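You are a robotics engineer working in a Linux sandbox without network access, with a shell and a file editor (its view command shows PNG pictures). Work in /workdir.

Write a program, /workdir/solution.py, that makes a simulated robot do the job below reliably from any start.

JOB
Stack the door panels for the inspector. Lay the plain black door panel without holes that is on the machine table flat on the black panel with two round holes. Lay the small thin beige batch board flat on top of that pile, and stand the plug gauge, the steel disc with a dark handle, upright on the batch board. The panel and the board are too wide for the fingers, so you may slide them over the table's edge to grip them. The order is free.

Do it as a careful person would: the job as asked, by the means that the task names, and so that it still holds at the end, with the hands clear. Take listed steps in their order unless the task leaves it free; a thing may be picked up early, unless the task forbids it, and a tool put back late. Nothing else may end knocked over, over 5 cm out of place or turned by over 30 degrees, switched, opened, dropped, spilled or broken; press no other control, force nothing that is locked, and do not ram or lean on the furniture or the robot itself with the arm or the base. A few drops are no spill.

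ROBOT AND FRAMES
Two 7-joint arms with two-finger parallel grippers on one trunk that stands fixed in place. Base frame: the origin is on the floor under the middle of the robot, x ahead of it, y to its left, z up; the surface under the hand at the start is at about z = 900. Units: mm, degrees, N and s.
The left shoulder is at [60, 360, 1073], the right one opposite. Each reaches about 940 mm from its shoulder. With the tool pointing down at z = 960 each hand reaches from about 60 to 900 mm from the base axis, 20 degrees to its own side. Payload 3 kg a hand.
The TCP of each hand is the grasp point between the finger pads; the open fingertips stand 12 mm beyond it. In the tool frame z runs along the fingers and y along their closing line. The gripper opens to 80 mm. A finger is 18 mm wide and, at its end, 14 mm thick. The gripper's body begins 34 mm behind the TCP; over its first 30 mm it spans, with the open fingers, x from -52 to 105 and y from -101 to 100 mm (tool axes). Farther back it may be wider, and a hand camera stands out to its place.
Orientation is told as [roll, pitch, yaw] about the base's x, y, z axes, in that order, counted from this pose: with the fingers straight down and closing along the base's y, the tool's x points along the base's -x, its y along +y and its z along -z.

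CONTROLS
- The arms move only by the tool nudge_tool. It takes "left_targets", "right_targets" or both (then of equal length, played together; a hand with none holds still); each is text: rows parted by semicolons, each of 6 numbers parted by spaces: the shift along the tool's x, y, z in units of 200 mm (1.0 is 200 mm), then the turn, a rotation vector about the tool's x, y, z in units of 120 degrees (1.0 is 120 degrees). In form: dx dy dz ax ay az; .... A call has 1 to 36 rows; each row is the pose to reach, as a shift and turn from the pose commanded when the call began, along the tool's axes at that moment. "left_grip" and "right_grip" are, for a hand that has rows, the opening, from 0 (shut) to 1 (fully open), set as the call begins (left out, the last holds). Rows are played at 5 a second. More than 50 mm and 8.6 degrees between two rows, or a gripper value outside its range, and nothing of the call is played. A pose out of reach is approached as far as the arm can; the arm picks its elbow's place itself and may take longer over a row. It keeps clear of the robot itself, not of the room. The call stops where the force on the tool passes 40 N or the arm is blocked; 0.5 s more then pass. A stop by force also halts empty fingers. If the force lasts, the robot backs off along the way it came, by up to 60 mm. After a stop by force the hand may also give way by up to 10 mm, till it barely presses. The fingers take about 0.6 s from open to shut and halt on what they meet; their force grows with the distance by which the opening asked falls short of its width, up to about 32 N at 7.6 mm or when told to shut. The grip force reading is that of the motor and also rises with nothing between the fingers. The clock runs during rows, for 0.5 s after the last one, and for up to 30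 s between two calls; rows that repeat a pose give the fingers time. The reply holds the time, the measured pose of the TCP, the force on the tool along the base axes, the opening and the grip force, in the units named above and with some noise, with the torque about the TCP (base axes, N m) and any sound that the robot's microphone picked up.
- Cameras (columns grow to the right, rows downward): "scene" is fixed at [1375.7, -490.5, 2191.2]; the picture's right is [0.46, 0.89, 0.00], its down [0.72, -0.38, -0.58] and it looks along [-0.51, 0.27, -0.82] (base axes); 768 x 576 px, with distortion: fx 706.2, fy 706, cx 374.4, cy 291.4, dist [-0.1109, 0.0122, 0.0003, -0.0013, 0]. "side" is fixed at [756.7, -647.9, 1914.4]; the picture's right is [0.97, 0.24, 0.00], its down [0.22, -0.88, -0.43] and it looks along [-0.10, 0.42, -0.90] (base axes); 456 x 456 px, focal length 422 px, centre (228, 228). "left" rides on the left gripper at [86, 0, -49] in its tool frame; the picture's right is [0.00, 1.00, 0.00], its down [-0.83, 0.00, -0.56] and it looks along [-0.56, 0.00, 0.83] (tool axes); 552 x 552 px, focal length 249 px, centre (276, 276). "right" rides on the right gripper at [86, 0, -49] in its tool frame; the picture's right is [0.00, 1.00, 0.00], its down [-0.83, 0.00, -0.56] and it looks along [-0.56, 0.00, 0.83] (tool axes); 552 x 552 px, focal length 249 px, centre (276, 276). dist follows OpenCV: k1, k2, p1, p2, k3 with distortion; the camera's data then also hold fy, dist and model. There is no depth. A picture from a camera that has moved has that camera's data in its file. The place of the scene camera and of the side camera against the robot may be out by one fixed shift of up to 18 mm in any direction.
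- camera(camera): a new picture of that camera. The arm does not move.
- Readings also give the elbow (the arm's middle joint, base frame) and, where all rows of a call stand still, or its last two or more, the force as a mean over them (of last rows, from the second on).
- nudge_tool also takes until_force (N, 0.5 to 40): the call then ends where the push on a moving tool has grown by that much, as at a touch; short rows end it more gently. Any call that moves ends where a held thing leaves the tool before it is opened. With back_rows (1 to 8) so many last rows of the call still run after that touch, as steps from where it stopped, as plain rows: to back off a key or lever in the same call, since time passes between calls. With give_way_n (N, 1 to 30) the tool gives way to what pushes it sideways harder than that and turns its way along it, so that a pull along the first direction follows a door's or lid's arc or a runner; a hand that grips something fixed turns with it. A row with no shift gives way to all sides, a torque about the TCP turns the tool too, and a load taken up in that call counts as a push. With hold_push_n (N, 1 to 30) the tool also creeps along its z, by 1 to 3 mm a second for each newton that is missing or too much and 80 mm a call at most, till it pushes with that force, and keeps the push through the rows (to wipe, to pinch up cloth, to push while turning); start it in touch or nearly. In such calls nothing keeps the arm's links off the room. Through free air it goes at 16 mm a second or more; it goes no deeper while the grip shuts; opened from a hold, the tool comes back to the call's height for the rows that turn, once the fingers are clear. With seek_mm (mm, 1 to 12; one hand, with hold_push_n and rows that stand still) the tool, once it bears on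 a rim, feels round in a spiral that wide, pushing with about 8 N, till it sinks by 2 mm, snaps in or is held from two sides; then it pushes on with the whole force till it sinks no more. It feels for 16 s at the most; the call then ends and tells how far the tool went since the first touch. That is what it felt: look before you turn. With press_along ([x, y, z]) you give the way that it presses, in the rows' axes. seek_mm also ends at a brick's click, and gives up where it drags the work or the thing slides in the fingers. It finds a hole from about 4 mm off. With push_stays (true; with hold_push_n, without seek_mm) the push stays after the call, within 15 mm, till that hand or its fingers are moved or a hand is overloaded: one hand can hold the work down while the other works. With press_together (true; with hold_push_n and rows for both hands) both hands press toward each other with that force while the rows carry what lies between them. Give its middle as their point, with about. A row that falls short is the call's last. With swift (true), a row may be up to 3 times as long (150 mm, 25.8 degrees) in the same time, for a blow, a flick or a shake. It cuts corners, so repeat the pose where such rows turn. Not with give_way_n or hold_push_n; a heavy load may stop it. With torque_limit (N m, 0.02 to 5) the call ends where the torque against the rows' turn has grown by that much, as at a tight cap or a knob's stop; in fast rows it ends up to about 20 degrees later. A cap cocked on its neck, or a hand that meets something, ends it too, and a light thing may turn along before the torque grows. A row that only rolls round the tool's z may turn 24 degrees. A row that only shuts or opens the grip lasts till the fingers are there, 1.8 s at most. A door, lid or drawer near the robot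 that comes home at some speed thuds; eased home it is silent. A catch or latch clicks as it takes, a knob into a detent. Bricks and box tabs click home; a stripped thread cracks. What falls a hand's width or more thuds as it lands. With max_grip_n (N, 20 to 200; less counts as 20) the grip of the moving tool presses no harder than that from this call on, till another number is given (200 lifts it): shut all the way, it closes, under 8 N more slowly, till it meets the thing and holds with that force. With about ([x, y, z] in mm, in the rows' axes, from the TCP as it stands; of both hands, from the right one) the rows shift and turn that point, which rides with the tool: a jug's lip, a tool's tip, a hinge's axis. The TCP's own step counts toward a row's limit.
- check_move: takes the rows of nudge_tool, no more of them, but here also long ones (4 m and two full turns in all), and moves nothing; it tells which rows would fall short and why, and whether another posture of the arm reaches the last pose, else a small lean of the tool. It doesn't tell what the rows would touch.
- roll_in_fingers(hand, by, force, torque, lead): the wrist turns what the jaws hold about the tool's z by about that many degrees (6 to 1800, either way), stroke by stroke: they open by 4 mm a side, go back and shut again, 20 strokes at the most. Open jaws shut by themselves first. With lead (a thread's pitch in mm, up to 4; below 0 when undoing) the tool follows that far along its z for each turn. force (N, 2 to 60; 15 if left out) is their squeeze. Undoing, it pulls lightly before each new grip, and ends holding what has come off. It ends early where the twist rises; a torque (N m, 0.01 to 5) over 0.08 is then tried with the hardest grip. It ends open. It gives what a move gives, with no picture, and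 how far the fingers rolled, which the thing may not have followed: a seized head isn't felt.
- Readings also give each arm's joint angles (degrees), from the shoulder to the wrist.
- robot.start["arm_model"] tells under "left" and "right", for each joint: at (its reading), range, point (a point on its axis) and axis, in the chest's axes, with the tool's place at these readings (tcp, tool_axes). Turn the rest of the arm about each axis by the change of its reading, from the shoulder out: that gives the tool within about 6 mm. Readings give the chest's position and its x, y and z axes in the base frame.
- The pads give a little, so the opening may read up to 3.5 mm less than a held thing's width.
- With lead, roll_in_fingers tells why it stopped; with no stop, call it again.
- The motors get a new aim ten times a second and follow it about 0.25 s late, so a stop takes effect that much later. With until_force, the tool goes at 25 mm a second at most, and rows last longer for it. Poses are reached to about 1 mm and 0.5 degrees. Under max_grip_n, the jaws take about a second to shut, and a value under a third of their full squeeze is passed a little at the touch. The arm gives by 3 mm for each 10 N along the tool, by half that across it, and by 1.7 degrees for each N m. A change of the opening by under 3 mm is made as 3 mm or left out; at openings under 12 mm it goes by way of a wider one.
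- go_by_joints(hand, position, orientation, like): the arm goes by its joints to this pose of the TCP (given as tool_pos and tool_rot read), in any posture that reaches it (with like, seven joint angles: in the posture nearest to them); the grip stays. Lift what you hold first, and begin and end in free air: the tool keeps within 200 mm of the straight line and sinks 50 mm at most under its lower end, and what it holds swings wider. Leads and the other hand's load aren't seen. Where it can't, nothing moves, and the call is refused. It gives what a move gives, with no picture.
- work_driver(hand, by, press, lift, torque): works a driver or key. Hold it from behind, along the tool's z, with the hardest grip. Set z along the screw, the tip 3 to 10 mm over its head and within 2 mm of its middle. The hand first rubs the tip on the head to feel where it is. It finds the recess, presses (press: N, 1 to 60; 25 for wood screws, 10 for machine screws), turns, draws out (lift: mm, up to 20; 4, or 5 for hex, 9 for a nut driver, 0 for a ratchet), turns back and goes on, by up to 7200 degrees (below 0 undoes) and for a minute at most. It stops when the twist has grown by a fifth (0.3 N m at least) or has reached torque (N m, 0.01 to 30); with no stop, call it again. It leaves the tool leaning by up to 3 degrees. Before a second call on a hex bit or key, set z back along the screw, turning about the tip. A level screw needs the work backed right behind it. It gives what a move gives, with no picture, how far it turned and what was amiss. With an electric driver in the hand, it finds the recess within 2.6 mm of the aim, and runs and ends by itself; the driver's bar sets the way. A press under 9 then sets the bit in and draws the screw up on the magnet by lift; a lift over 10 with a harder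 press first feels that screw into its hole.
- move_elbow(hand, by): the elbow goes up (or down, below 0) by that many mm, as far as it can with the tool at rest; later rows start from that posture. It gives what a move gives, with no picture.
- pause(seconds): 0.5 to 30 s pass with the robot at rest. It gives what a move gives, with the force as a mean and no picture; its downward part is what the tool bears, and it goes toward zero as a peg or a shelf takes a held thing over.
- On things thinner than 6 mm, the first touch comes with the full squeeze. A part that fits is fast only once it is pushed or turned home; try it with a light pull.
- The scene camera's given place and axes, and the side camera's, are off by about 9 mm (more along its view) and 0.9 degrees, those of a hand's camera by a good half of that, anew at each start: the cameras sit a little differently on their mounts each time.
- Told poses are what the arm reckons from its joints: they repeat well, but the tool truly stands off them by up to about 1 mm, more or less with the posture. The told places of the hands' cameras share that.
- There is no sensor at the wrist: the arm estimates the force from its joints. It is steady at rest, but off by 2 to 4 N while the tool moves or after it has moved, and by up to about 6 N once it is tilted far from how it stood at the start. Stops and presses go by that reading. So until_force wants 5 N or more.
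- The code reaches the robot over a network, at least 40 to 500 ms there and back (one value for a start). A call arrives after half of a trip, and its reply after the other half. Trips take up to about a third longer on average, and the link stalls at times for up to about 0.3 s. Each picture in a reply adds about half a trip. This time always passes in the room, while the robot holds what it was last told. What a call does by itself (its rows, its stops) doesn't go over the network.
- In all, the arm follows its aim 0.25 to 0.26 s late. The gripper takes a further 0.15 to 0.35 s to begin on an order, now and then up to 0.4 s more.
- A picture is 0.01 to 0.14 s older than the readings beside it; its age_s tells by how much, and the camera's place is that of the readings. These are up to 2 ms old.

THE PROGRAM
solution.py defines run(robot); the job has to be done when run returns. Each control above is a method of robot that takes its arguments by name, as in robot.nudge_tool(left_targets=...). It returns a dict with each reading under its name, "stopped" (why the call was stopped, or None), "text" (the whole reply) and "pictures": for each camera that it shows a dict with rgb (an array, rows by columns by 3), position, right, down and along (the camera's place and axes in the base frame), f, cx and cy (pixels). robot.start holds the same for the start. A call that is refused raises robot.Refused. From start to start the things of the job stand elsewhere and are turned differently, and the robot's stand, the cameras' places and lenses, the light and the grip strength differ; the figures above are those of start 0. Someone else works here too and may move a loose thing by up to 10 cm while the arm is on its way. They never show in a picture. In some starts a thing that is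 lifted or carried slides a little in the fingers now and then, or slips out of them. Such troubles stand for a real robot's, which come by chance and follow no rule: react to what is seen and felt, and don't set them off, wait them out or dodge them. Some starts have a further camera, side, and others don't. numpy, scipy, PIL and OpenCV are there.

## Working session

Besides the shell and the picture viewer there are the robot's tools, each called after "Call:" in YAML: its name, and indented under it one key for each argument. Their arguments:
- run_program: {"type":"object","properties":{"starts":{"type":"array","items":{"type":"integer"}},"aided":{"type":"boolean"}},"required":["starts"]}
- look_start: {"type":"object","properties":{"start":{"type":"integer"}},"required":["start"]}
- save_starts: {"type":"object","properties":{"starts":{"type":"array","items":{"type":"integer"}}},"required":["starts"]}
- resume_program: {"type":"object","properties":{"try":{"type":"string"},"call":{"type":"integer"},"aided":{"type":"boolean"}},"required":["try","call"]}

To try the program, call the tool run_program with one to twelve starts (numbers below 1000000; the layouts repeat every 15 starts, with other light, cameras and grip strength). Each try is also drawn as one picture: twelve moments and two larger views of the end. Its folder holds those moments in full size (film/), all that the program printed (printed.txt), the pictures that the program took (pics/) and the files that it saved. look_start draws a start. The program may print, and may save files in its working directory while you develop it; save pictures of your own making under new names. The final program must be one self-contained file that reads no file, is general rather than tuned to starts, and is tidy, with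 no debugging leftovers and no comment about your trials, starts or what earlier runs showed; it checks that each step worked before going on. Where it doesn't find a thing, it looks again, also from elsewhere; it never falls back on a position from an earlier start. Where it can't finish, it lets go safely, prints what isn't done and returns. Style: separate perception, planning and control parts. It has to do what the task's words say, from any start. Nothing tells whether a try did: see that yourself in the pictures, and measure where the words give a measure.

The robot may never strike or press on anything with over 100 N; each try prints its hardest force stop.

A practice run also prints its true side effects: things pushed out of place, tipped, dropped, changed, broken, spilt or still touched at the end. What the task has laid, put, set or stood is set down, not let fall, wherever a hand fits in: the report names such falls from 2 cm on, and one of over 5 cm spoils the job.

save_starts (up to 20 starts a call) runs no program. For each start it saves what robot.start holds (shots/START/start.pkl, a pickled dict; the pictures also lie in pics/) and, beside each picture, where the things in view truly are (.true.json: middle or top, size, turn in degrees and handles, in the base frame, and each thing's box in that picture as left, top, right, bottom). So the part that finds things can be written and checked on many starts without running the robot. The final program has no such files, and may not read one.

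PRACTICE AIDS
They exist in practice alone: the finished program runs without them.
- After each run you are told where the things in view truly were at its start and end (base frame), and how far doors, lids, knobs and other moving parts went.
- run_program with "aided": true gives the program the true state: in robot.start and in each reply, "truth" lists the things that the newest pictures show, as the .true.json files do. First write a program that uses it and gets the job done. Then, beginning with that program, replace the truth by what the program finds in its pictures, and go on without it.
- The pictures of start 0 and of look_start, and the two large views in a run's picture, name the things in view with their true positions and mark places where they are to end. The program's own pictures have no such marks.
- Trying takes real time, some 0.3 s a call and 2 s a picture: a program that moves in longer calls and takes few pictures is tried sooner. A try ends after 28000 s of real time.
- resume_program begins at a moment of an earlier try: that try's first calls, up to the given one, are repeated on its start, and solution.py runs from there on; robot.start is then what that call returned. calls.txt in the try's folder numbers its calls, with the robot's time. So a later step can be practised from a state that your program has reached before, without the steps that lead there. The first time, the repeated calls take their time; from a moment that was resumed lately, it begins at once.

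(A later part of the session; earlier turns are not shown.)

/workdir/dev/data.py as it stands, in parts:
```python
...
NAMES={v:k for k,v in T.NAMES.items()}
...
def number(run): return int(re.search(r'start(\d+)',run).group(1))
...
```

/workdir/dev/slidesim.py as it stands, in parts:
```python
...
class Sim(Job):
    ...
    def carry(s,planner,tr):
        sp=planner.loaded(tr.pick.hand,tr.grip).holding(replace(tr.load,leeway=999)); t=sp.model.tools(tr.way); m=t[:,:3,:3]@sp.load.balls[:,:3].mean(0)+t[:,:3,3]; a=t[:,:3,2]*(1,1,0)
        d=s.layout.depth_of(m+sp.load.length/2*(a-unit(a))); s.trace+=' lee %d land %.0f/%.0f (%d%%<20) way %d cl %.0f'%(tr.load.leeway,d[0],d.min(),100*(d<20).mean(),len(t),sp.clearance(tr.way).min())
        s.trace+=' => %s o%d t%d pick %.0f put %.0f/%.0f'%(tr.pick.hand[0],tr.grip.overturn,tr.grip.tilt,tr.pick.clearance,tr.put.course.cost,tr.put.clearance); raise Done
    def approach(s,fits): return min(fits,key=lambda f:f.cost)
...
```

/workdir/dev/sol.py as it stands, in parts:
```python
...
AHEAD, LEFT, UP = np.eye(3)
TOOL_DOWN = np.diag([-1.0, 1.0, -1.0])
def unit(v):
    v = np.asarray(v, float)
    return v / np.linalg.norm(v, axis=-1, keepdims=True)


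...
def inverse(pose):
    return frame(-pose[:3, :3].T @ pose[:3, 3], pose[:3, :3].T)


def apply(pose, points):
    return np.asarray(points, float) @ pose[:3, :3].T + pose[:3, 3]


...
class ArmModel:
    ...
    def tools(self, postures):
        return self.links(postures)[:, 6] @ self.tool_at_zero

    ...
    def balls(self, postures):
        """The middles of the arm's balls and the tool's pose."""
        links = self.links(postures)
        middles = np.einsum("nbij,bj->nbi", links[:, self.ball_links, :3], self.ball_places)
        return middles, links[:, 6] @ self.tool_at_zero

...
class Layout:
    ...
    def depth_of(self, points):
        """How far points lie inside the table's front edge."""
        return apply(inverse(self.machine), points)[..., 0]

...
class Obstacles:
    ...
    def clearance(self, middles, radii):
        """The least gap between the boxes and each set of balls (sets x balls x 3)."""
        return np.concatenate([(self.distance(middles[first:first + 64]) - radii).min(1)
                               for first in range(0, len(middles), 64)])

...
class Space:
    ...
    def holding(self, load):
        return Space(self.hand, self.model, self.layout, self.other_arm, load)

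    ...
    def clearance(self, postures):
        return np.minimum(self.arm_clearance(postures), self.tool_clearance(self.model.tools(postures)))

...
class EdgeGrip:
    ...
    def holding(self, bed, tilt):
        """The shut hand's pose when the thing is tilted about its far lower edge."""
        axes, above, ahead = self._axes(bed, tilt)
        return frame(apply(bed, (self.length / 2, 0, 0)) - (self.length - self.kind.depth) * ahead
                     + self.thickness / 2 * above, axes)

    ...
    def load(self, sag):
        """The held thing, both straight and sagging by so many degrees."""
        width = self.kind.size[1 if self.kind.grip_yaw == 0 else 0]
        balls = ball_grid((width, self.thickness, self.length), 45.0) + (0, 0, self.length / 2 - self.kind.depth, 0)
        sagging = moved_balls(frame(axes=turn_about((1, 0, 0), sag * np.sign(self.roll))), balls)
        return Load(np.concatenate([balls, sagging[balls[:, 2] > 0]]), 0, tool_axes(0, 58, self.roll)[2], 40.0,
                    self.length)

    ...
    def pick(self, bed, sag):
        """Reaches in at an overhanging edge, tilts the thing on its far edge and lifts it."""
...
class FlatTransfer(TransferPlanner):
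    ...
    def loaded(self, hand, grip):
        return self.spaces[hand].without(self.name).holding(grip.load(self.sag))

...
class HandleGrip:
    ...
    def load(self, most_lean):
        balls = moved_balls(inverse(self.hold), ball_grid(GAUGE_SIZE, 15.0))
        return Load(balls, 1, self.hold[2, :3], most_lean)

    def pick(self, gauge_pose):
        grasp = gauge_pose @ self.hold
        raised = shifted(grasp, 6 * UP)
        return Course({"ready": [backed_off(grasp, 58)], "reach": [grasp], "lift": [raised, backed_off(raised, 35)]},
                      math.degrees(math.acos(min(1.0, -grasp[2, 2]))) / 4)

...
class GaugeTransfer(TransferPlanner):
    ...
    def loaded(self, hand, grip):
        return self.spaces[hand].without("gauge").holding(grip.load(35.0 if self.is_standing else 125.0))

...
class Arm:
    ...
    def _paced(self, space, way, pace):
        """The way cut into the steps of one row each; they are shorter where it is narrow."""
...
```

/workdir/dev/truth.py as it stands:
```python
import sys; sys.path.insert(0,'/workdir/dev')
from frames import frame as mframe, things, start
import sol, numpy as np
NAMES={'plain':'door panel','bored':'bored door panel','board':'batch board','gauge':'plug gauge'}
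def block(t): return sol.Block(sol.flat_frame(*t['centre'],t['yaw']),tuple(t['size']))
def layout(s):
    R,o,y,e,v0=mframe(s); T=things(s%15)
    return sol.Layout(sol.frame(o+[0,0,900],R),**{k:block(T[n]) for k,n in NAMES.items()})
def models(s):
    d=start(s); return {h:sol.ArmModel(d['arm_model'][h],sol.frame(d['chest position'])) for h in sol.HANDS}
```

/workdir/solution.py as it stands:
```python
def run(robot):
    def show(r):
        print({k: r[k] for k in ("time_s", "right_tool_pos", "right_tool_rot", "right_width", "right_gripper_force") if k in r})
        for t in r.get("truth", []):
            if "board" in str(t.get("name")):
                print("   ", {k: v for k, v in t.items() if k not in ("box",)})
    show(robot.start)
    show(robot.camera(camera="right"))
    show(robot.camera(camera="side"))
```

Call:
resume_program:
  try: "044_start801"
  call: 287
  aided: true

```text
start 801: the program ran to its end; ended at 548 s after 2 calls; force stops 0; side effects: batch board tipped; batch board is still touched; picture: runs/048_start801/film.png
truly, at the start (base frame, mm): door panel middle [536.0, 515.0, 909.0], turned -154.0 degrees; bored door panel middle [601.0, -175.0, 909.0], turned 0.0 degrees; batch board middle [471.0, -496.0, 903.0], turned 25.0 degrees; plug gauge middle [771.0, 6.0, 938.0], turned 70.0 degrees; second cup bit middle [546.0, 459.0, 1102.0], turned to 0.0 degrees (shut 0.0, open 360.0); hinge arm middle [697.0, -679.0, 940.0], turned to -0.0 degrees (shut 0.0, open 100.0); cup hinge middle [715.0, -678.0, 910.0], turned -88.0 degrees; second boring head middle [544.0, 459.0, 1290.0], slid to -0.0 (shut 0.0, open 192.0); emergency stop button middle [933.0, -370.0, 1090.0], slid to 0.0 (shut 0.0,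 open 12.0); hinge arm middle [775.0, -679.0, 940.0], turned to -0.0 degrees (shut 0.0, open 100.0); air valve lever middle [937.0, -491.0, 1120.0], turned to 90.0 degrees (shut 0.0, open 90.0); mains switch middle [950.0, -365.0, 1175.0], turned to 90.0 degrees (shut 0.0, open 90.0); hinge arm middle [697.0, -761.0, 940.0], turned to -0.0 degrees (shut 0.0, open 100.0); cup hinge middle [793.0, -678.0, 910.0], turned -86.0 degrees; drill head switch middle [949.0, -295.0, 1085.0], turned to 0.0 degrees (shut 0.0, open 90.0); cup hinge middle [715.0, -762.0, 910.0], turned -93.0 degrees
truly, at the end (base frame, mm): door panel middle [596.0, -169.0, 927.0], turned 180.0 degrees; bored door panel middle [601.0, -175.0, 909.0], turned 0.0 degrees; batch board middle [481.0, -490.0, 1003.0], turned -123.0 degrees; plug gauge middle [771.0, 6.0, 938.0], turned 70.0 degrees; hinge arm middle [697.0, -679.0, 940.0], turned to -0.0 degrees (shut 0.0, open 100.0); cup hinge middle [715.0, -678.0, 910.0], turned -88.0 degrees; hinge arm middle [697.0, -761.0, 940.0], turned to -0.0 degrees (shut 0.0, open 100.0); hinge arm middle [775.0, -679.0, 940.0], turned to -0.0 degrees (shut 0.0, open 100.0); hinge tray middle [805.0, -720.0, 914.0], turned -90.0 degrees
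truly, parts that move: second cup bit turns from 0 (shut) to 360 (open) degrees: 0 at the start, 0 to 0 on the way, 0 at the end; hinge arm turns from 0 (shut) to 100 (open) degrees: -0 at the start, -0 to -0 on the way, -0 at the end; second boring head slides from 0 (shut) to 192 (open) mm: -0 at the start, -0 to -0 on the way, -0 at the end; emergency stop button slides from 0 (shut) to 12 (open) mm: 0 at the start, 0 to 0 on the way, 0 at the end; hinge arm turns from 0 (shut) to 100 (open) degrees: -0 at the start, -0 to -0 on the way, -0 at the end; air valve lever turns from 0 (shut) to 90 (open) degrees: 90 at the start, 90 to 90 on the way, 90 at the end; mains switch turns from 0 (shut) to 90 (open) degrees: 90 at the start, 90 to 90 on the way, 90 at the end; hinge arm turns from 0 (shut) to 100 (open) degrees: -0 at the start, -0 to -0 on the way, -0 at the end
{'time_s': 547.3, 'right_tool_pos': [483.8, -487.6, 1061.8], 'right_tool_rot': [3.0, 0.1, 140.9], 'right_width': 6.0, 'right_gripper_force': 26.1}
    {'name': 'batch board', 'centre': [481.0, -490.0, 1003.0], 'size': [140.0, 90.0, 6.0], 'yaw': -123.0, 'tilt': 87, 'foot_top_z': [933.0, 1074.0]}
{}
    {'name': 'batch board', 'centre': [481.0, -490.0, 1003.0], 'size': [140.0, 90.0, 6.0], 'yaw': -123.0, 'tilt': 87, 'foot_top_z': [933.0, 1074.0]}
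{}
    {'name': 'batch board', 'centre': [481.0, -490.0, 1003.0], 'size': [140.0, 90.0, 6.0], 'yaw': -123.0, 'tilt': 87, 'foot_top_z': [933.0, 1074.0]}
```

```bash
cd /workdir && cp out/final_v3.py solution.py && ls dev parts && sed -n '1586,1731p' solution.py
```

```text
dev:
__pycache__
aided.py
brief.sh
calib.py
colstat.py
covered.py
data.py
dbg.py
dbg1.py
dbg2.py
dbg_carry.py
dbg_grid.py
ed.py
facedown.py
faces.py
falsestand.py
feas.py
final.py
fing.py
fitgauge.py
fitmach.py
follow.py
forced.py
frames.py
gq.py
harness.py
ingrip.py
kin0.py
lint.py
logged.py
logview.py
lying.py
m2.py
m3.py
m4.py
m5.py
mach.py
mq.py
mshow.py
noside.py
notes.sh
null1.py
overlay.py
par.sh
pingpong.py
plantest.py
predict.py
probe_print.py
replay.py
res.py
resall.py
resan.py
resumed.py
rshow.py
sheets.py
show.py
slidesim.py
slips.py
sol.py
squaretest.py
ss.sh
stand606.py
stander.py
tipper.py
tmach.py
truth.py
tstart.py
xp.py

parts:
00_head.py
10_geometry.py
20_robot_model.py
30_workplace.py
40_views.py
42_shapes.py
44_search.py
45_belief.py
46_sight.py
50_space.py
52_motion.py
54_skills.py
56_looks.py
70_control.py
72_handling.py
80_job.py
class Router:
    """Finds a way from one of the starts to one of the goals by growing a tree from either side.

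    Its lines are straight between postures, bent only to keep a load level.
    """

    STEP = 40.0

    def __init__(self, space, starts, goals, wanted, random):
        self.space, self.wanted, self.random = space, wanted, random
        self.starts, self.goals = np.array(starts), np.array(goals)
        self.ends = np.concatenate([self.starts, self.goals])
        self.at_ends = space.clearance(self.ends)

    def find(self, rounds):
        """The postures of a way in short steps and the numbers of its start and goal, or None."""
        trees = [[[start] for start in self.starts], [[goal] for goal in self.goals]]
        side, grown, aims = 0, trees[0], [np.zeros((0, 7))] * 2
        for round_ in range(2 * rounds):
            ways = self._join(grown, trees[1 - side])
            if ways:
                way = min(ways, key=self._length)
                way = self._shorten(way if side == 0 else way[::-1])
                return (way, int(joint_distance(self.starts, way[0]).argmin()),
                        int(joint_distance(self.goals, way[-1]).argmin()))
            if round_ % 10 == 0:
                more = self._free_postures()
                aims = [np.concatenate([own, more]) for own in aims]
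            side = round_ % 2
            if not len(aims[side]):
                break
            grown, aims[side] = self._grow(trees[side], trees[1 - side], aims[side])
        return None

    @staticmethod
    def _length(way):
        return np.linalg.norm(np.diff(way, axis=0) * JOINT_LEVERS, axis=1).sum()

    def _spare(self, postures):
        """The clearance beyond what is needed; near the way's ends less will do."""
        needed = (self.at_ends - 2 + 0.03 * joint_distance(postures[:, None], self.ends)).min(1)
        return self.space.clearance(postures) - np.minimum(needed, self.wanted)

    def _lines(self, starts, ends):
        """The free beginning of each line, as postures, and whether that is all of it."""
        counts = np.ceil(joint_distance(starts, ends) / self.STEP).astype(int) + 1
        postures = self.space.levelled(np.concatenate(
            [np.linspace(start, end, count + 1) for start, end, count in zip(starts, ends, counts)]))
        free = self._spare(postures) >= 0
        free[1:] &= joint_distance(postures[1:], postures[:-1]) < 2.5 * self.STEP
        firsts = np.cumsum(counts + 1)[:-1]
        return [(line[1:], True) if ok[1:].all() else (line[1:1 + np.argmin(ok[1:])], False)
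                for line, ok in zip(np.split(postures, firsts), np.split(free, firsts))]

    def _creep(self, stems, aims, steps=14, tries=8):
        """Lengthens branches toward their aims by small steps that feel round what is in the way."""
        branches, going = [list(stem) for stem in stems], np.arange(len(stems))
        for _ in range(steps):
            tips = np.array([branches[number][-1] for number in going])
            left = (aims[going] - tips) * JOINT_LEVERS
            moves = unit(unit(left + 1e-6)[:, None] + self.random.normal(0, 0.5, (len(going), tries, 7)))
            trials = self.space.levelled((tips[:, None] + 0.7 * self.STEP * moves / JOINT_LEVERS).reshape(-1, 7))
            spare, trials = self._spare(trials).reshape(-1, tries), trials.reshape(-1, tries, 7)
            gain = (np.linalg.norm(left, axis=1)[:, None]
                    - np.linalg.norm((aims[going, None] - trials) * JOINT_LEVERS, axis=2))
            worth = np.where(spare >= 0, gain + 1.5 * np.minimum(spare, 12), -np.inf)
            for number, trial, value in zip(going, trials, worth):
                if value.max() > 0:
                    branches[number].append(trial[value.argmax()])
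            going = going[worth.max(1) > 0]
            if not len(going):
                break
        return branches

    @staticmethod
    def _nearest(tree, postures):
        tips = spatial.cKDTree([branch[-1] * JOINT_LEVERS for branch in tree])
        distances, numbers = tips.query(postures * JOINT_LEVERS, p=1)
        return [tree[number] for number in numbers], distances

    def _join(self, branches, other_tree):
        """Reaches from the other tree toward the branches; gives the ways that this completes."""
        stems, distances = self._nearest(other_tree, np.array([branch[-1] for branch in branches]))
        branches, stems = zip(*[(branches[number], stems[number]) for number in np.argsort(distances)[:4]])
        aims = np.array([branch[-1] for branch in branches])
        for _ in range(2):
            lines = self._lines(np.array([stem[-1] for stem in stems]), aims)
            stems = [stem + list(line) for stem, (line, _) in zip(stems, lines)]
            ways = [np.array(branch[:-1] + stem[::-1]) for branch, stem, (_, whole) in zip(branches, stems, lines)
                    if whole]
            if ways:
                return ways
            stems = self._creep(stems, aims)
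        other_tree += stems
        return []

    def _free_postures(self, count=1200):
        """Free postures whose tools are scattered around the straight ways between the ends."""
        space, random = self.space, self.random
        first, last = (random.choice(space.model.tools(ends), count) for ends in (self.starts, self.goals))
        places = first[:, :3, 3] + random.random((count, 1)) * (last - first)[:, :3, 3]
        places += random.normal((0, 0, 50), (80, 80, 70), (count, 3))
        axes = np.where(random.random((count, 1, 1)) < 0.5, first, last)[:, :3, :3]
        tilt_axis = np.eye(3)[1 if space.load is None else space.load.level_axis]
        tools = frames(places, turn_about(UP, random.normal(0, 50, count)) @ axes
                       @ turn_about(tilt_axis, random.normal(0, 30, count)))
        tools = tools[space.tool_clearance(tools) > self.wanted + 4]
        source, postures, _ = space.postures_for(tools, self.wanted + 4, spacing=15.0)
        return postures[random.random(len(source)) < 5 / np.bincount(source)[source]]

    def _grow(self, tree, other_tree, aims, count=10):
        """Adds branches toward some of the aims, those near both trees first; gives the rest too."""
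        stems, distances = self._nearest(tree, aims)
        order = distances * self.random.uniform(0.7, 1.5, len(aims)) + 0.6 * self._nearest(other_tree, aims)[1]
        chosen = np.argsort(order + 1e4 * (distances < 4 * self.STEP))[:count]
        grown = self._creep([stems[number] for number in chosen], aims[chosen], steps=22)
        tree += grown
        return grown, np.delete(aims, chosen, axis=0)

    def _shorten(self, way):
        for round_ in range(16):
            firsts = self.random.integers(0, len(way), 6)
            pairs = np.column_stack([firsts, np.minimum(firsts + self.random.integers(4, 40, 6), len(way) - 1)])
            if round_ < 3:
                pairs[0, 0], pairs[1, 1] = 0, len(way) - 1
            lines = self._lines(*way[pairs.T])
            free_from, parts = 0, []
            for (first, last), (line, whole) in sorted(zip(pairs, lines), key=lambda cut: tuple(cut[0])):
                if whole and free_from <= first < last:
                    parts += [way[free_from:first + 1], line[:-1]]
                    free_from = last
            way = np.concatenate(parts + [way[free_from:]])
        return way


def plan_approach(space, start, fits, random):
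    """A way to the beginning of one of the fits, by their cost and nearness: way and fit, or None."""
    fits = sorted(fits, key=lambda fit: fit.cost + joint_distance(start, fit.postures[0]) / 60)
    for count, wanted, rounds in ((2, AMPLE, 4), (8, AMPLE, 15), (30, AMPLE / 2, 40), (30, 4, 60)):
        goals = [fit.postures[0] for fit in fits[:count]]
        found = goals and Router(space, [start], goals, wanted, random).find(rounds)
        if found:
            return found[0], fits[found[2]]
    return None
```

```bash
cd /workdir && cmp solution.py out/final_v3.py
cp -r parts out/parts_v3; cat dev/slidesim.py; cat dev/ss.sh; cat dev/ed.py; cat build.py; nproc
```

```text
"""Runs Job.fetch_flat on ideal outcomes and counts strokes: slidesim.py name seeds jitter layouts..."""
from plantest import *
import io,contextlib
class Done(Exception): pass
class FakeArm:
    def __init__(s,h,m,q): s.hand,s.model,s.posture,s.strength=h,m,q,19.0
class FakeBody:
    def __init__(s,M,Q): s.arms={h:FakeArm(h,M[h],Q[h]) for h in HANDS}
    def other(s,h): return s.arms[HANDS[1-HANDS.index(h)]]
import os
class FakeSight:
    def is_face_down(s,name): return name=='board' and bool(os.environ.get('DOWN'))
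class Sim(Job):
    layout=None
    def __init__(s,L,M,Q,seed):
        super().__init__(FakeBody(M,Q),FakeSight()); s.layout=L; s.resting=Q; s.random=np.random.default_rng(seed); s.trace=''; s.n=0
    def carry(s,planner,tr):
        sp=planner.loaded(tr.pick.hand,tr.grip).holding(replace(tr.load,leeway=999)); t=sp.model.tools(tr.way); m=t[:,:3,:3]@sp.load.balls[:,:3].mean(0)+t[:,:3,3]; a=t[:,:3,2]*(1,1,0)
        d=s.layout.depth_of(m+sp.load.length/2*(a-unit(a))); s.trace+=' lee %d land %.0f/%.0f (%d%%<20) way %d cl %.0f'%(tr.load.leeway,d[0],d.min(),100*(d<20).mean(),len(t),sp.clearance(tr.way).min())
        s.trace+=' => %s o%d t%d pick %.0f put %.0f/%.0f'%(tr.pick.hand[0],tr.grip.overturn,tr.grip.tilt,tr.pick.clearance,tr.put.course.cost,tr.put.clearance); raise Done
    def approach(s,fits): return min(fits,key=lambda f:f.cost)
    def make_ready(s,*a): pass
    def confirm(s,fit,name,planned): s.fit=fit; return fit.course
    def expect(s,name,pose): s.pose=pose
    def look_for(s,name): s.layout=replace(s.layout,**{name:Block(s.pose,SIZES[name])})
def noisy(pose,rng,k=1): return moved_to(pose,place_of(pose)+rng.normal(0,1,3)*(1.5*k,1.5*k,0.8*k))
sol.slide_with=lambda arm,c: c.legs['slide'][-1]@inverse(c.legs['touch'][0])
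def simulate(s,name,seed,jitter):
    L,M,Q=rested(s); rng=np.random.default_rng(seed+100*s)
    if name=='board': L=stacked(L,'plain')
    th=getattr(L,name); L=replace(L,machine=noisy(L.machine,rng,0.3),bored=Block(noisy(L.bored.pose,rng),PANEL_SIZE))
    for _ in range(50):
        place=place_of(noisy(th.pose,rng))+jitter*rng.uniform(0.3,1)*heading_vector(rng.uniform(0,360))+UP*rng.uniform(-1,1)*jitter/5
        if not jitter or (Slide(L,name).gaps(place[None])>=np.array([[-8],[15]])).all(): break
    L=replace(L,**{name:placed(th,place)}); job=Sim(L,M,Q,seed); t=time.time(); job.trace=uv(L,place)
    try:
        for job.n in range(14):
            try:
                with contextlib.redirect_stdout(io.StringIO()): job.fetch_flat(name)
            except Setback as e: job.trace+=' !%s'%str(e)[:22]; job.failures+=1; continue
            job.layout=replace(job.layout,**{name:Block(noisy(job.pose,rng),th.size)}); job.failures*=.7
            job.trace+=' %s%s%s'%(job.fit.hand[0],job.fit.course.manner.touches.__name__[:2].upper(),uv(L,place_of(job.pose)))
        job.n=99
    except Done: pass
    print(s,seed,'n=%d'%job.n,'t=%.0f'%(time.time()-t),job.trace,flush=True)
if __name__=='__main__':
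    for s in map(int,sys.argv[4:]):
        for seed in range(int(sys.argv[2])): simulate(s,sys.argv[1],seed,float(sys.argv[3]))
#!/bin/bash
# ss.sh tag name seeds jitter : all layouts on two cores
export OMP_NUM_THREADS=1 OPENBLAS_NUM_THREADS=1; cd /workdir/dev
python3 slidesim.py $2 $3 $4 0 2 4 6 8 10 12 14 > /tmp/ss_a.txt 2>&1 & python3 slidesim.py $2 $3 $4 1 3 5 7 9 11 13 > /tmp/ss_b.txt 2>&1; wait
sort -n /tmp/ss_a.txt /tmp/ss_b.txt > ../out/ss_$1.txt
awk '{split($3,a,"=");split($4,b,"=");s[$1]=s[$1] a[2] " "; n+=a[2]; t+=b[2]} END{for(k=0;k<15;k++) printf "%d:[%s] ",k,s[k]; print "\nsum",n,"time",t}' ../out/ss_$1.txt; grep -hE "Error|Trace" ../out/ss_$1.txt | head -3
def edit(p,*pairs):
    p='/workdir/parts/'+p; s=open(p).read()
    for a,b in pairs:
        assert s.count(a)==1,(p,a); s=s.replace(a,b)
    open(p,'w').write(s)
import glob,sys
def source():
    return '\n\n'.join(open(f).read().rstrip('\n')+'\n' for f in sorted(glob.glob('/workdir/parts/*.py')))
if __name__=='__main__':
    s=source(); open('/workdir/dev/sol.py','w').write(s)
    final=''.join(l for l in s.splitlines(True) if not l.rstrip().endswith('# DEV'))
    open('/workdir/dev/final.py','w').write(final)
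    if 'lib' not in sys.argv: open('/workdir/solution.py','w').write(final)
2
```

```bash
cd /workdir && cat dev/slips.py; sed -n '440,512p;1744,1780p;2261,2290p;2300,2320p' solution.py
```

```text
"""Lists carries of the given runs: where things slipped and where they landed (machine frame)."""
import sys,pickle,glob,numpy as np; sys.path.insert(0,'/workdir/dev')
import truth as T; from sol import *
from data import number,NAMES
for r in sys.argv[1:]:
    log=pickle.load(open(r+'/log.pkl','rb')); M=inverse(T.layout(number(r)).machine); held=None; rows=[]; n=-1; prev=None
    L=[e for e in log]
    for i,(name,args,rep) in enumerate(L):
        if name=='expect':
            if rep is None: held=args; t0=prev['time_s']
            else: held=None
            continue
        n+=1
        if rep is None: continue
        if held and 'left the tool' in str(rep.get('stopped')):
            h=args.get('hand') or ('left' if 'left_targets' in args else 'right')
            def tr(rep): 
                c=[t for t in rep['truth'] if t['name']==T.NAMES[held]]
                return c and (np.round(apply(M,c[0]['centre'])).astype(int).tolist(),c[0]['tilt'])
            later=[e[2] for e in L[i+1:i+5] if e[0]!='expect' and e[2]][-1]
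            print(r[5:],n,held,name[:5],'dt %.1f'%(rep['time_s']-t0),'before',tr(prev),'tcp moved',np.round(M[:3,:3]@(np.subtract(rep[h+'_tool_pos'],prev[h+'_tool_pos']))).astype(int).tolist(),'tcp z %.0f'%(rep[h+'_tool_pos'][2]-900),'landed',tr(later))
        prev={**(prev or {}),**rep}
    "switches": ((534, 560), (-870, -612), (163, 300), 10),
    "stop button": ((515, 560), (-860, -797), (160, 222), 10),
    "air valve": ((515, 700), (-1220, -890), (130, 300), 12),
    "gantry": ((650, 1100), (-2100, 655), (0, 330), 10),
    "trolley": ((-1000, -130), (425, 1500), (-900, -172), 20),
    "trolley load": ((-620, -235), (745, 1500), (-180, 400), 20),
}


@dataclass(frozen=True)
class Layout:
    """Where the machine and the four things of the job are; None for what is not known."""
    machine: np.ndarray = None
    bored: Block = None
    plain: Block = None
    board: Block = None
    gauge: Block = None
    doubt: float = 0.0          # by how much all of this may be off

    def without(self, *names):
        return replace(self, **dict.fromkeys(names))

    def things(self):
        return {name: getattr(self, name) for name in SIZES if getattr(self, name) is not None}

    def below(self, name):
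        """The things that come before this one in the pile, wherever they are."""
        return list(self.without(*list(SIZES)[list(SIZES).index(name):]).things().values())

    def above(self, name):
        return list(self.without(*list(SIZES)[:list(SIZES).index(name) + 1]).things().values())

    def is_covered(self, name):
        """Whether a thing of the same size lies on this one."""
        thing = getattr(self, name)
        return thing is not None and any(upper.size == thing.size and thing.covers(upper.middle, -40)
                                         and upper.top > thing.top + 5 for upper in self.above(name))

    @property
    def table_height(self):
        return self.machine[2, 3]

    @property
    def inward(self):
        """The heading that leads from the table's edge straight into the table."""
        return heading_of(self.machine[:3, 0])

    def depth_of(self, points):
        """How far points lie inside the table's front edge."""
        return apply(inverse(self.machine), points)[..., 0]

    def part(self, name):
        return Block.spanning(self.machine, *MACHINE_PARTS[name][:3])

    def floor_under(self, name, points):
        """The height at which a thing would find support at these points."""
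        heights = np.full(len(points), self.table_height)
        for thing in self.below(name):
            in_field = (thing.size == PANEL_SIZE) & Block(thing.pose, PANEL_FIELD).covers(points)
            tops = thing.top - PANEL_RECESS * in_field - (points - thing.middle)[:, :2] @ thing.pose[:2, 2]
            heights = np.where(thing.covers(points * (1, 1, 0) + thing.top * UP, 4), np.maximum(heights, tops), heights)
        return heights

    def resting_pose(self, name, place, tipped=False):
        """The pose in which a thing comes to rest at a place (x, y and yaw)."""
        size, level = np.array(SIZES[name]), flat_frame(*place[:2], 0, place[2])
        if tipped or name == "gauge":
            floor = self.floor_under(name, level[None, :3, 3])[0]
            height, tilt = TIPPED_RESTS[name] if tipped else (size[2] / 2, 0)
            return level @ frame((0, 0, floor + height), turn_about(LEFT, tilt))
        grid = np.array(list(itertools.product(*np.linspace(-size / 2, size / 2, 21).T[:2], [0])))
        slope_x, slope_y, height = optimize.linprog(UP, -(grid + UP), -self.floor_under(name, apply(level, grid)),
                                                    bounds=(None, None)).x
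# ======================================================================================

HOVER = 24.0                # fingers begin and end a slide this far over the thing


@dataclass(frozen=True)
class FlatKind:
    """How a panel or a board is handled."""
    size: tuple
    field: tuple            # length, width and depth of its sunken field
    grip_yaw: float         # the fingers point this far off its long axis
    depth: float            # the gripped edge lies this far behind the TCP
    push: float             # the palm pushes it this far, to be sure of that depth
    release_tilt: float     # the least tilt at which the shut hand clears what it is laid on
    shortfalls: tuple       # by how much its far edge may be landed short of its place, the best first
    turn_cost: float        # of each degree by which it is laid askew
    press_places: tuple     # where it may be pressed, from its middle

    def top_at(self, point):
        """The height over its middle of what a fingertip meets at this point; None near an edge or a step."""
        place = np.abs(point[:2])
        beyond_field = (place - np.array(self.field[:2]) / 2).max()
        if (np.array(self.size[:2]) / 2 - place).min() < 14 or (self.field[2] and abs(beyond_field) < 13):
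            return None
        return self.size[2] / 2 - self.field[2] * (beyond_field < 0)


FLAT_KINDS = {
    "plain": FlatKind(PANEL_SIZE, PANEL_FIELD, 90, PALM, 4, 26, (17, 42), 1.0,
                      tuple(itertools.product((0, -35, 35, -70, 70, -105, 105, -155, 155), (0, -35, 35, -85, 85)))),
    "board": FlatKind(BOARD_SIZE, (0, 0, 0), 0, 12, 0, 36, (12, 40, -18), 0.2,
                      tuple(itertools.product((0, -15, 15, -35, 35), (0, -20, 20)))),
}


def placed(thing, place):
    """The thing lying flat at a place (x, y, yaw), at the same height."""
class BoardShift(FlatTransfer):
    """Plans how a board that stands on its end is taken from above and laid flat on the table."""

    def __init__(self, spaces, random, whim):
        super().__init__(spaces, "board", 4.0, False, random, whim)

    def _lay_courses(self, grip):
        for x, y, heading in self._bare_places(125):
            course = grip.lay(flat_frame(x, y, self.layout.table_height, heading), self.sag)
            course.cost = math.dist((x, y), self.thing.middle[:2]) / 20 + self.layout.depth_of((x, y, 0)) / 10
            yield course

    def _picks_from_above(self, hand, grip):
        courses = []
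        for heading in place_of(self.thing.pose)[2] + np.array([0, 180]):
            foot = flat_frame(*self.thing.middle[:2], self.thing.middle[2] - grip.length / 2, heading)
            grasp = grip.holding(foot @ frame(-(grip.length + grip.thickness) / 2 * AHEAD), 90)
            courses.append(Course({"ready": [backed_off(grasp, 55)], "reach": [grasp],
                                   "lift": [backed_off(grasp, 40)]}))
        return fit_courses(self.loaded(hand, grip), courses)

    def plan(self):
        return self._plan(self._picks_from_above)


# ======================================================================================
# Planning: the gauge
# ======================================================================================

@dataclass(frozen=True)
    def hold(self):
        """The tool's pose in the frame of the gauge's middle."""
        height = GAUGE_SIZE[2] / 2 - self.below_top
        return backed_off(frame((0, 0, height), tool_axes(0, self.pitch, self.roll)), self.short)

    def load(self, most_lean):
        balls = moved_balls(inverse(self.hold), ball_grid(GAUGE_SIZE, 15.0))
        return Load(balls, 1, self.hold[2, :3], most_lean)

    def pick(self, gauge_pose):
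        grasp = gauge_pose @ self.hold
        raised = shifted(grasp, 6 * UP)
        return Course({"ready": [backed_off(grasp, 58)], "reach": [grasp], "lift": [raised, backed_off(raised, 35)]},
                      math.degrees(math.acos(min(1.0, -grasp[2, 2]))) / 4)

    def put(self, outcome):
        landed = outcome @ self.hold
        return Course({"above": [shifted(landed, 35 * UP)], "land": [landed], "leave": [backed_off(landed, 62)]},
                      outcome=outcome)
```

```bash
cd /workdir && python3 build.py lib && cat > dev/slips2.py <<'E'
"""Slips of flat things in aided logs: hand pitch at the loss and where the thing ended, along the hand's heading."""
import sys,pickle,glob,numpy as np; sys.path.insert(0,'/workdir/dev')
import truth as T; from sol import *
from data import number
for f in sorted(glob.glob('/workdir/runs/*/log.pkl')):
    r=f[:-8]
    try: log=pickle.load(open(f,'rb')); M=inverse(T.layout(number(r)).machine)
    except Exception as e: continue
    held=None; prev={}
    for i,(name,args,rep) in enumerate(log):
        if name=='expect':
            held=args if rep is None else None
            continue
        if rep is None: continue
        if held in('board','plain') and 'left the tool' in str(rep.get('stopped')):
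            h=args.get('hand') or ('left' if 'left_targets' in args else 'right')
            R=Rotation.from_euler('xyz',rep[h+'_tool_rot'],degrees=True).as_matrix()@TOOL_DOWN; p=np.array(rep[h+'_tool_pos']); z=R[:,2]
            Ln,dp=(140,12) if held=='board' else (225,34)
            mid=p+(Ln/2-dp)*z; far=p+(Ln-dp)*z; u=unit(z*(1,1,0))
            later=[t for e in log[i+1:i+8] if e[0]!='expect' and e[2] for t in e[2].get('truth',[]) if t['name']==T.NAMES[held] and t['centre'][2]>800 or False]
            if later:
                t=later[-1]; c=np.array(t['centre']); d=c-mid
                print(r[14:],held,'pitch %.0f foot z %.0f depth %.0f | ended along %.0f across %.0f z %.0f tilt %s | model back %.0f'%(np.degrees(np.arcsin(-z[2])),far[2]-900,apply(M,mid)[0],d@u,d@np.cross(UP,u),c[2]-900,t['tilt'],(far-mid)@u-Ln/2))
            else: print(r[14:],held,'pitch %.0f foot z %.0f depth %.0f | gone'%(np.degrees(np.arcsin(-z[2])),far[2]-900,apply(M,mid)[0]))
E
python3 dev/slips2.py
```

```text
025_start8 board pitch 50 foot z 59 depth 112 | ended along -59 across -13 z 3 tilt 0 | model back -25
027_start11 board pitch 52 foot z 65 depth 159 | ended along -40 across 34 z 3 tilt 0 | model back -27
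027_start8 board pitch 77 foot z 68 depth 134 | ended along -45 across -23 z 38 tilt 1 | model back -54
032_start202 board pitch 50 foot z 74 depth 187 | ended along -72 across -17 z 3 tilt 0 | model back -25
032_start202 board pitch 50 foot z 81 depth 197 | ended along -43 across -4 z 36 tilt 0 | model back -25
032_start203 board pitch 50 foot z 81 depth 114 | ended along -13 across 11 z 38 tilt 2 | model back -25
032_start211 plain pitch 53 foot z 89 depth 47 | gone
032_start212 board pitch 40 foot z 80 depth 170 | ended along -19 across 1 z 36 tilt 0 | model back -17
033_start304 board pitch 49 foot z 64 depth 123 | ended along -61 across -28 z 3 tilt 0 | model back -24
033_start305 board pitch 50 foot z 54 depth 159 | ended along -20 across -6 z 36 tilt 0 | model back -25
034_start211 board pitch 48 foot z 74 depth 121 | ended along -64 across -16 z 3 tilt 0 | model back -23
036_start510 board pitch 50 foot z 79 depth 161 | ended along 28 across -112 z 3 tilt 180 | model back -25
```

```bash
cd /workdir && python3 - <<'E'
s=open('dev/slidesim.py').read()
a=s.index("    def carry(s,planner,tr):"); b=s.index("    def approach(")
s=s[:a]+'''    def carry(s,planner,tr):
        sp=planner.loaded(tr.pick.hand,tr.grip).holding(tr.load); arm=Arm.__new__(Arm); arm.model=sp.model
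        way=arm._paced(sp,tr.way,0.6); t=sp.model.tools(way); m=t[:,:3,:3]@sp.load.balls[:,:3].mean(0)+t[:,:3,3]; a=t[:,:3,2]*(1,1,0)
        pitch=np.degrees(np.arcsin(-t[:,2,2])); back=s.layout.depth_of(m+sp.load.length/2*(a-unit(a))); fore=s.layout.depth_of(m+sp.load.length/2*(a+unit(a)))
        steep=pitch>70; off=(back<20)|(steep&(fore<20)); foot=m[:,2]+sp.load.length/2*t[:,2,2]-s.layout.table_height
        s.trace+=' | rows %d steep %d off %d maxpitch %.0f foot %.0f/%.0f lee %d cl %.0f'%(len(t),steep.sum(),off.sum(),pitch.max(),np.median(foot),foot.max(),tr.load.leeway,sp.holding(replace(tr.load,leeway=999)).clearance(tr.way).min())
        s.trace+=' => %s o%d t%d pick %.0f put %.0f/%.0f'%(tr.pick.hand[0],tr.grip.overturn,tr.grip.tilt,tr.pick.clearance,tr.put.course.cost,tr.put.clearance); raise Done
'''+s[b:]
open('dev/slidesim.py','w').write(s)
E
cat > dev/risk.sh <<'E'
#!/bin/bash
# risk.sh tag : per layout rows/steep/off of the carries in out/ss_<tag>.txt
awk '{k=$1; for(i=1;i<=NF;i++){ if($i=="rows"){r=$(i+1);st=$(i+3);o=$(i+5); s[k]=s[k] r "/" st "/" o " "; R+=r;S+=st;O+=o;n++} if($i=="put"){split($(i+1),p,"/");P+=p[1]} }} END{for(k=0;k<15;k++) printf "%d:[%s] ",k,s[k]; print "\ncarries",n,"rows",R,"steep",S,"off",O,"putcost",P}' /workdir/out/ss_$1.txt
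E
chmod +x dev/risk.sh; time dev/ss.sh b3 board 3 40; dev/risk.sh b3
```

```text
0:[1 1 1 ] 1:[1 1 1 ] 2:[2 1 2 ] 3:[1 1 1 ] 4:[1 1 1 ] 5:[1 1 1 ] 6:[1 1 1 ] 7:[1 1 1 ] 8:[1 1 1 ] 9:[1 1 1 ] 10:[1 1 1 ] 11:[1 1 1 ] 12:[1 1 1 ] 13:[1 1 1 ] 14:[1 1 1 ] 
sum 47 time 444
0:[29/0/0 30/0/0 28/0/0 ] 1:[16/0/0 16/0/0 16/0/0 ] 2:[28/0/0 24/0/0 28/0/0 ] 3:[86/62/0 82/39/0 83/60/0 ] 4:[22/0/0 22/0/0 22/0/0 ] 5:[26/0/0 31/0/0 31/0/0 ] 6:[23/0/0 26/0/0 24/0/0 ] 7:[27/0/0 20/0/0 22/0/0 ] 8:[25/0/0 25/0/0 29/0/0 ] 9:[21/0/0 25/0/0 21/0/0 ] 10:[36/0/0 19/0/0 35/0/0 ] 11:[31/0/0 26/0/0 26/0/0 ] 12:[35/0/0 36/0/0 36/0/0 ] 13:[23/0/0 20/0/0 23/0/0 ] 14:[24/0/0 22/0/0 24/0/0 ] 
carries 45 rows 1324 steep 161 off 0 putcost 119
real	4m15.077s
user	7m17.838s
sys	0m3.260s
```

```bash
cd /workdir && sed -n '2777,3008p' solution.py; grep -h "^3 " out/ss_b3.txt | cut -c1-220; sed -n '1502,1584p' solution.py
```

```text
class Job:
    """Looks at the table and does what is left to do, step by step."""

    MOST_STEPS = 70
    MOST_SQUARINGS = 4

    def __init__(self, body, sight):
        self.body, self.sight = body, sight
        self.random = np.random.default_rng(0)
        self.resting = {}               # hand: the posture in which it has been put out of the way
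        self.searches = {name: Search() for name in SIZES}
        self.trail = []                 # the places through which a thing has been slid toward the edge
        self.squarings = 0
        self.failures = 0               # of late
        self.cargo = None               # while a thing is carried: its planner and its transfer

    @property
    def layout(self):
        return self.sight.layout

    def run(self):
        pictures = self.body.robot.start["pictures"]
        for hand, arm in self.body.arms.items():
            self.sight.calibrate(hand, pictures[hand], arm.width)
        self.study(pictures)
        for step in itertools.islice(iter(self.next_step, None), self.MOST_STEPS):
            self.attempt(step)
        for _ in range(3):
            if self.cargo:
                self.attempt(self.put_back)
            if not self.cargo and not self.is_retired():
                self.attempt(self.retire)
        self.report()

    def next_step(self):
        """What is to be done next; None if all is done, or nothing more can be."""
        layout = self.layout
        if self.cargo:
            can_go_on = self.sight.is_seen(SUPPORTS[self.cargo[0].name]) and self.failures < 3
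            return self.deliver if can_go_on else self.put_back
        if any(arm.strength is None for arm in self.body.arms.values()):
            return self.prepare
        for name in SIZES:
            if not self.is_known(name):
                return None if self.searches[name].is_exhausted else partial(self.look_for, name)
        if not is_upright(layout.board.pose):
            return self.lay_board_flat
        for name in FLAT_KINDS:
            if not is_stacked(layout, name):
                return partial(self.fetch_flat if is_level(getattr(layout, name)) else self.pull_down, name)
            if is_askew(layout, name) and self.squarings < self.MOST_SQUARINGS:
                return partial(self.square, name)
        if not is_stacked(layout, "gauge"):
            return self.fetch_gauge
        return None if self.is_retired() else self.retire

    def attempt(self, step):
        try:
            step()
            self.failures *= 0.7
        except Setback as setback:
            self.failures += 1
            print(f"Setback: {setback}.")
            self.note_loss()
            self.glance()

    def note_loss(self):
        """If the carried thing is gone from the hand, opens that and expects the thing below it."""
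        if self.cargo and not self.carrier.is_holding:
            name, middle = self.cargo[0].name, self.load().middle
            self.cargo, carrier = None, self.carrier
            if self.sight.held:
                self.expect(name, self.layout.resting_pose(name, middle * (1, 1, 0)))
            carrier.let_go(FULL_OPENING)

    def report(self):
        undone = [f"{TITLES[name]} is not seen on {TITLES[support]}" for name, support in SUPPORTS.items()
                  if not (is_stacked(self.layout, name) and self.is_known(name))]
        if not self.is_retired():
            undone.append("the hands are not clear")
        print(f"Not done: {'; '.join(undone)}." if undone else "Done: the pile is stacked and the hands are clear.")

    # Getting about ---------------------------------------------------------------------

    def space(self, hand, other_posture=None):
        other = self.body.other(hand)
        return Space(hand, self.body.arms[hand].model, self.layout,
                     robot_balls(other.model, other.posture if other_posture is None else other_posture))

    def spaces(self):
        """The room of each arm while the other one rests."""
        return {hand: self.space(hand, self.resting[self.body.other(hand).hand]) for hand in HANDS}

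    def is_resting(self, hand):
        return hand in self.resting and np.abs(self.body.arms[hand].posture - self.resting[hand]).max() <= 3

    def is_retired(self):
        return all(self.is_resting(hand) for hand in HANDS)

    def rest(self, hand):
        if not self.is_resting(hand):
            space = self.space(hand)
            self.go_to(space, rest_fits(space))
            self.resting[hand] = self.body.arms[hand].posture

    def retire(self):
        """Folds both arms away and looks at the free table."""
        for hand in self.random.permutation(HANDS).tolist() if self.failures else HANDS:
            self.rest(hand)
        self.glance()

    def prepare(self):
        self.retire()
        for arm in self.body.arms.values():
            arm.try_grip()

    def go_to(self, space, fits):
        """Takes the arm to the beginning of one of the fits, and gives that."""
        arm = self.body.arms[space.hand]
        for _ in range(3):
            found = plan_approach(space, arm.posture, fits, self.random)
            if not found:
                raise Setback(f"no free way is found for the {arm.hand} arm")
            if arm.travel(space, found[0]):
                return found[1]
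        raise Setback(f"the {arm.hand} arm does not keep to its way")

    def approach(self, fits):
        """Clears the other arm away and takes the hand to where one of its fits begins; gives that."""
        arm = self.body.arms[min(fits, key=lambda fit: fit.cost).hand]
        self.rest(self.body.other(arm.hand).hand)
        fit = self.go_to(self.space(arm.hand), [fit for fit in fits if fit.hand == arm.hand])
        if arm.opening != fit.course.opening:
            arm.set_opening(fit.course.opening)
        return fit

    def make_ready(self, space, fit):
        """Makes sure that the arm can go through the course from the posture that it has come into."""
        arm = self.body.arms[fit.hand]
        end, clearance = course_outcome(space, arm.posture, fit.course)
        if clearance < min(fit.clearance, 12) - 5 or arm.model.bulge(end, fit.postures[-1]) > arm.MOST_BULGE / 2:
            arm.settle(fit.postures[0])
            if course_outcome(space, arm.posture, fit.course)[1] < -8:
                raise Setback(f"the {arm.hand} arm has not come into the planned posture")

    # Looking ---------------------------------------------------------------------------

    def study(self, pictures):
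        arms = self.body.arms.values()
        fingers, balls = zip(*(hand_hiders(arm.model, arm.posture, arm.pose, arm.width) for arm in arms))
        load = [self.load().grown(4)] if self.cargo else []
        self.sight.study(pictures, [*itertools.chain(*fingers), *load], np.concatenate(balls))

    def glance(self, *hands):
        """Studies new pictures from the fixed cameras and those of these hands."""
        pictures = {}
        for camera in self.body.robot.start["pictures"]:
            if camera in hands or camera not in HANDS:
                pictures |= self.body.call("camera", camera=camera)["pictures"]
        self.study(pictures)

    def expect(self, name, pose):
        self.sight.expect(name, pose)
        self.searches[name] = Search()

    def is_known(self, name):
        """Whether a thing has been seen well, or as well as further looks are likely to show it."""
        return self.sight.is_sure(name) or (
            self.sight.is_seen(name) and self.searches[name].has_dwelt_on(getattr(self.layout, name)))

    def look_for(self, name):
        search = self.searches[name]
        target = search.next_target(self.layout, name)
        fits = [fit for space in self.spaces().values() for fit in look_fits(space, target, search.eyes)]
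        if not fits:
            raise Setback(f"no place is found from which to look for {TITLES[name]}")
        hand = min(fits, key=lambda fit: fit.cost + self.whim()
                   + joint_distance(self.body.arms[fit.hand].posture, fit.postures[0]) / 60).hand
        self.approach([fit for fit in fits if fit.hand == hand])
        self.glance(hand)
        search.eyes.append(apply(self.body.arms[hand].pose, HAND_CAMERA[:3, 3]))
        if self.sight.is_sure(name):
            self.searches[name] = Search()

    def confirm(self, fit, name, planned):
        """Looks whether a thing is still about where it was planned for; gives the course shifted to match."""
        self.glance(fit.hand)
        thing, axis = getattr(self.layout, name), 2 if name == "gauge" else 1
        if not self.sight.is_seen(name) or np.linalg.norm(thing.middle - planned.middle) > 8 or (
                abs(thing.pose[:3, axis] @ planned.pose[:3, axis]) < math.cos(math.radians(4))):
            raise Setback(f"{TITLES[name]} is not where it was taken to be")
        return fit.course.shifted((thing.middle - planned.middle) * (1, 1, 0))

    # Sliding ---------------------------------------------------------------------------

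    def whim(self):
        """A random cost that makes the next try differ from those that have just failed."""
        return self.random.uniform(0, 40 * min(self.failures, 4))

    def slide(self, planner, fits):
        """Slides a flat thing by the best of these strokes."""
        name = planner.name
        if not fits:
            raise Setback(f"no way is found to slide {TITLES[name]}")
        whims = {manner: 2 * self.whim() for manner in (PINCH, PRESS, LEAN)}
        fit = self.approach([replace(fit, course=replace(fit.course, cost=fit.course.cost + self.whim()
                                                         + whims[fit.course.manner])) for fit in fits])
        self.make_ready(self.space(fit.hand).without(name), fit)
        course = self.confirm(fit, name, planner.thing)
        before = getattr(self.layout, name)
        self.expect(name, before.pose)
        motion = slide_with(self.body.arms[fit.hand], course)
        self.expect(name, motion @ before.pose)
        self.look_for(name)
        meant, made = (np.linalg.norm(outline - before.outline(), axis=1).mean()
                       for outline in (apply(motion, before.outline()), getattr(self.layout, name).outline()))
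        if made < meant / 2 - 10:
            raise Setback(f"{TITLES[name]} has not followed the hand")

    def square(self, name):
        """Slides a stacked thing to the middle of its support."""
        self.squarings += 1
        planner = Slide(self.layout, name, SUPPORTS[name])
        self.slide(planner, planner.strokes(self.spaces(), place_of(getattr(self.layout, SUPPORTS[name]).pose)))

    def pull_down(self, name):
        """Slides a flat thing off the edge that it leans on."""
        planner, spaces = Slide(self.layout, name), self.spaces()
        goal = planner.start + 80 * unit(planner.thing.pose[:3, 2] * (1, 1, 0))
        self.slide(planner, planner.strokes(spaces, goal) or planner.sidesteps(spaces, goal))

    # Carrying --------------------------------------------------------------------------
3 0 n=1 t=13 (36,-780,-17) rLE(31,-1005,-17) | rows 86 steep 62 off 0 maxpitch 88 foot 50/72 lee 0 cl 21 => r o0 t50 pick 19 put 4/37
3 1 n=1 t=14 (43,-778,-16) rLE(31,-1003,-16) | rows 82 steep 39 off 0 maxpitch 80 foot 46/72 lee 0 cl 20 => r o0 t50 pick 20 put 0/43
3 2 n=1 t=7 (73,-749,-7) rLE(31,-1019,-7) | rows 83 steep 60 off 0 maxpitch 85 foot 42/72 lee 0 cl 20 => r o0 t50 pick 38 put 4/37
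def joint_distance(a, b):
    return np.abs(a - b) @ JOINT_LEVERS


def tightness(clearance):
    """The cost of having less than ample clearance."""
    lack = np.clip(AMPLE - clearance, 0, 1e3)
    return 1.5 * lack + lack ** 2 / 5


@dataclass
class Course:
    """Named legs of tool poses that a hand goes through one after the other."""
    legs: dict
    cost: float = 0.0
    opening: float = FULL_OPENING
    manner: object = None       # how the hand slides the thing
    place: np.ndarray = None    # where the thing lies that the course picks up
    outcome: np.ndarray = None  # the pose in which the course leaves the thing

    @cached_property
    def steps(self):
        poses = [pose for leg in self.legs.values() for pose in leg]
        return np.concatenate([poses[:1], interpolate(poses[0], poses[1:])]) if poses[1:] else np.array(poses)

    def shifted(self, by):
        return replace(self, legs={name: [shifted(pose, by) for pose in leg] for name, leg in self.legs.items()})


@dataclass
class Fit:
    """A course, and postures in which an arm can go through it."""
    hand: str
    course: Course
    postures: np.ndarray
    clearance: float

    @property
    def cost(self):
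        return self.course.cost + tightness(self.clearance)


def padded(runs):
    """Runs of poses as one array; the shorter ones stand still at their ends."""
    longest = max(len(run) for run in runs)
    return np.array([run[np.minimum(np.arange(longest), len(run) - 1)] for run in runs])


def starting_postures(space, tools, most):
    """For each tool pose up to so many free postures that differ well: numbers and postures."""
    source, postures, clearance = space.postures_for(np.reshape(tools, (-1, 4, 4)), least=2.0, spacing=6.0)
    chosen = []
    for number in np.unique(source):
        own = np.flatnonzero(source == number)
        worth = np.minimum(clearance[own], 2 * AMPLE) + AMPLE
        apart = np.full(len(own), 1e4)
        for _ in range(min(most, len(own))):
            best = np.argmax(apart * worth)
            chosen.append(own[best])
            apart = np.minimum(apart, joint_distance(postures[own], postures[own[best]]))
    return source[chosen], postures[chosen]


def fit_courses(space, courses, most=8):
    """All found ways in which the arm can go through one of the courses, the best first."""
    if not courses:
        return []
    reached, _, _ = space.postures_for([course.steps[-1] for course in courses])
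    courses = [courses[number] for number in np.unique(reached)]
    if not courses:
        return []
    source, postures = starting_postures(space, [course.steps[0] for course in courses], most)
    paths, clearance = space.follow(postures, padded([course.steps for course in courses])[source])
    fits = [Fit(space.hand, courses[number], path[:len(courses[number].steps)], least)
            for number, path, least in zip(source, paths, clearance[:, -1]) if least >= 0]
    return sorted(fits, key=lambda fit: fit.cost)


def course_outcome(space, posture, course):
    """The posture in which the arm ends a course that it begins in this one, and its least clearance on the way."""
    path, clearance = space.follow(np.array([posture]), course.steps[None])
    return path[0, -1], clearance[0, -1]
```

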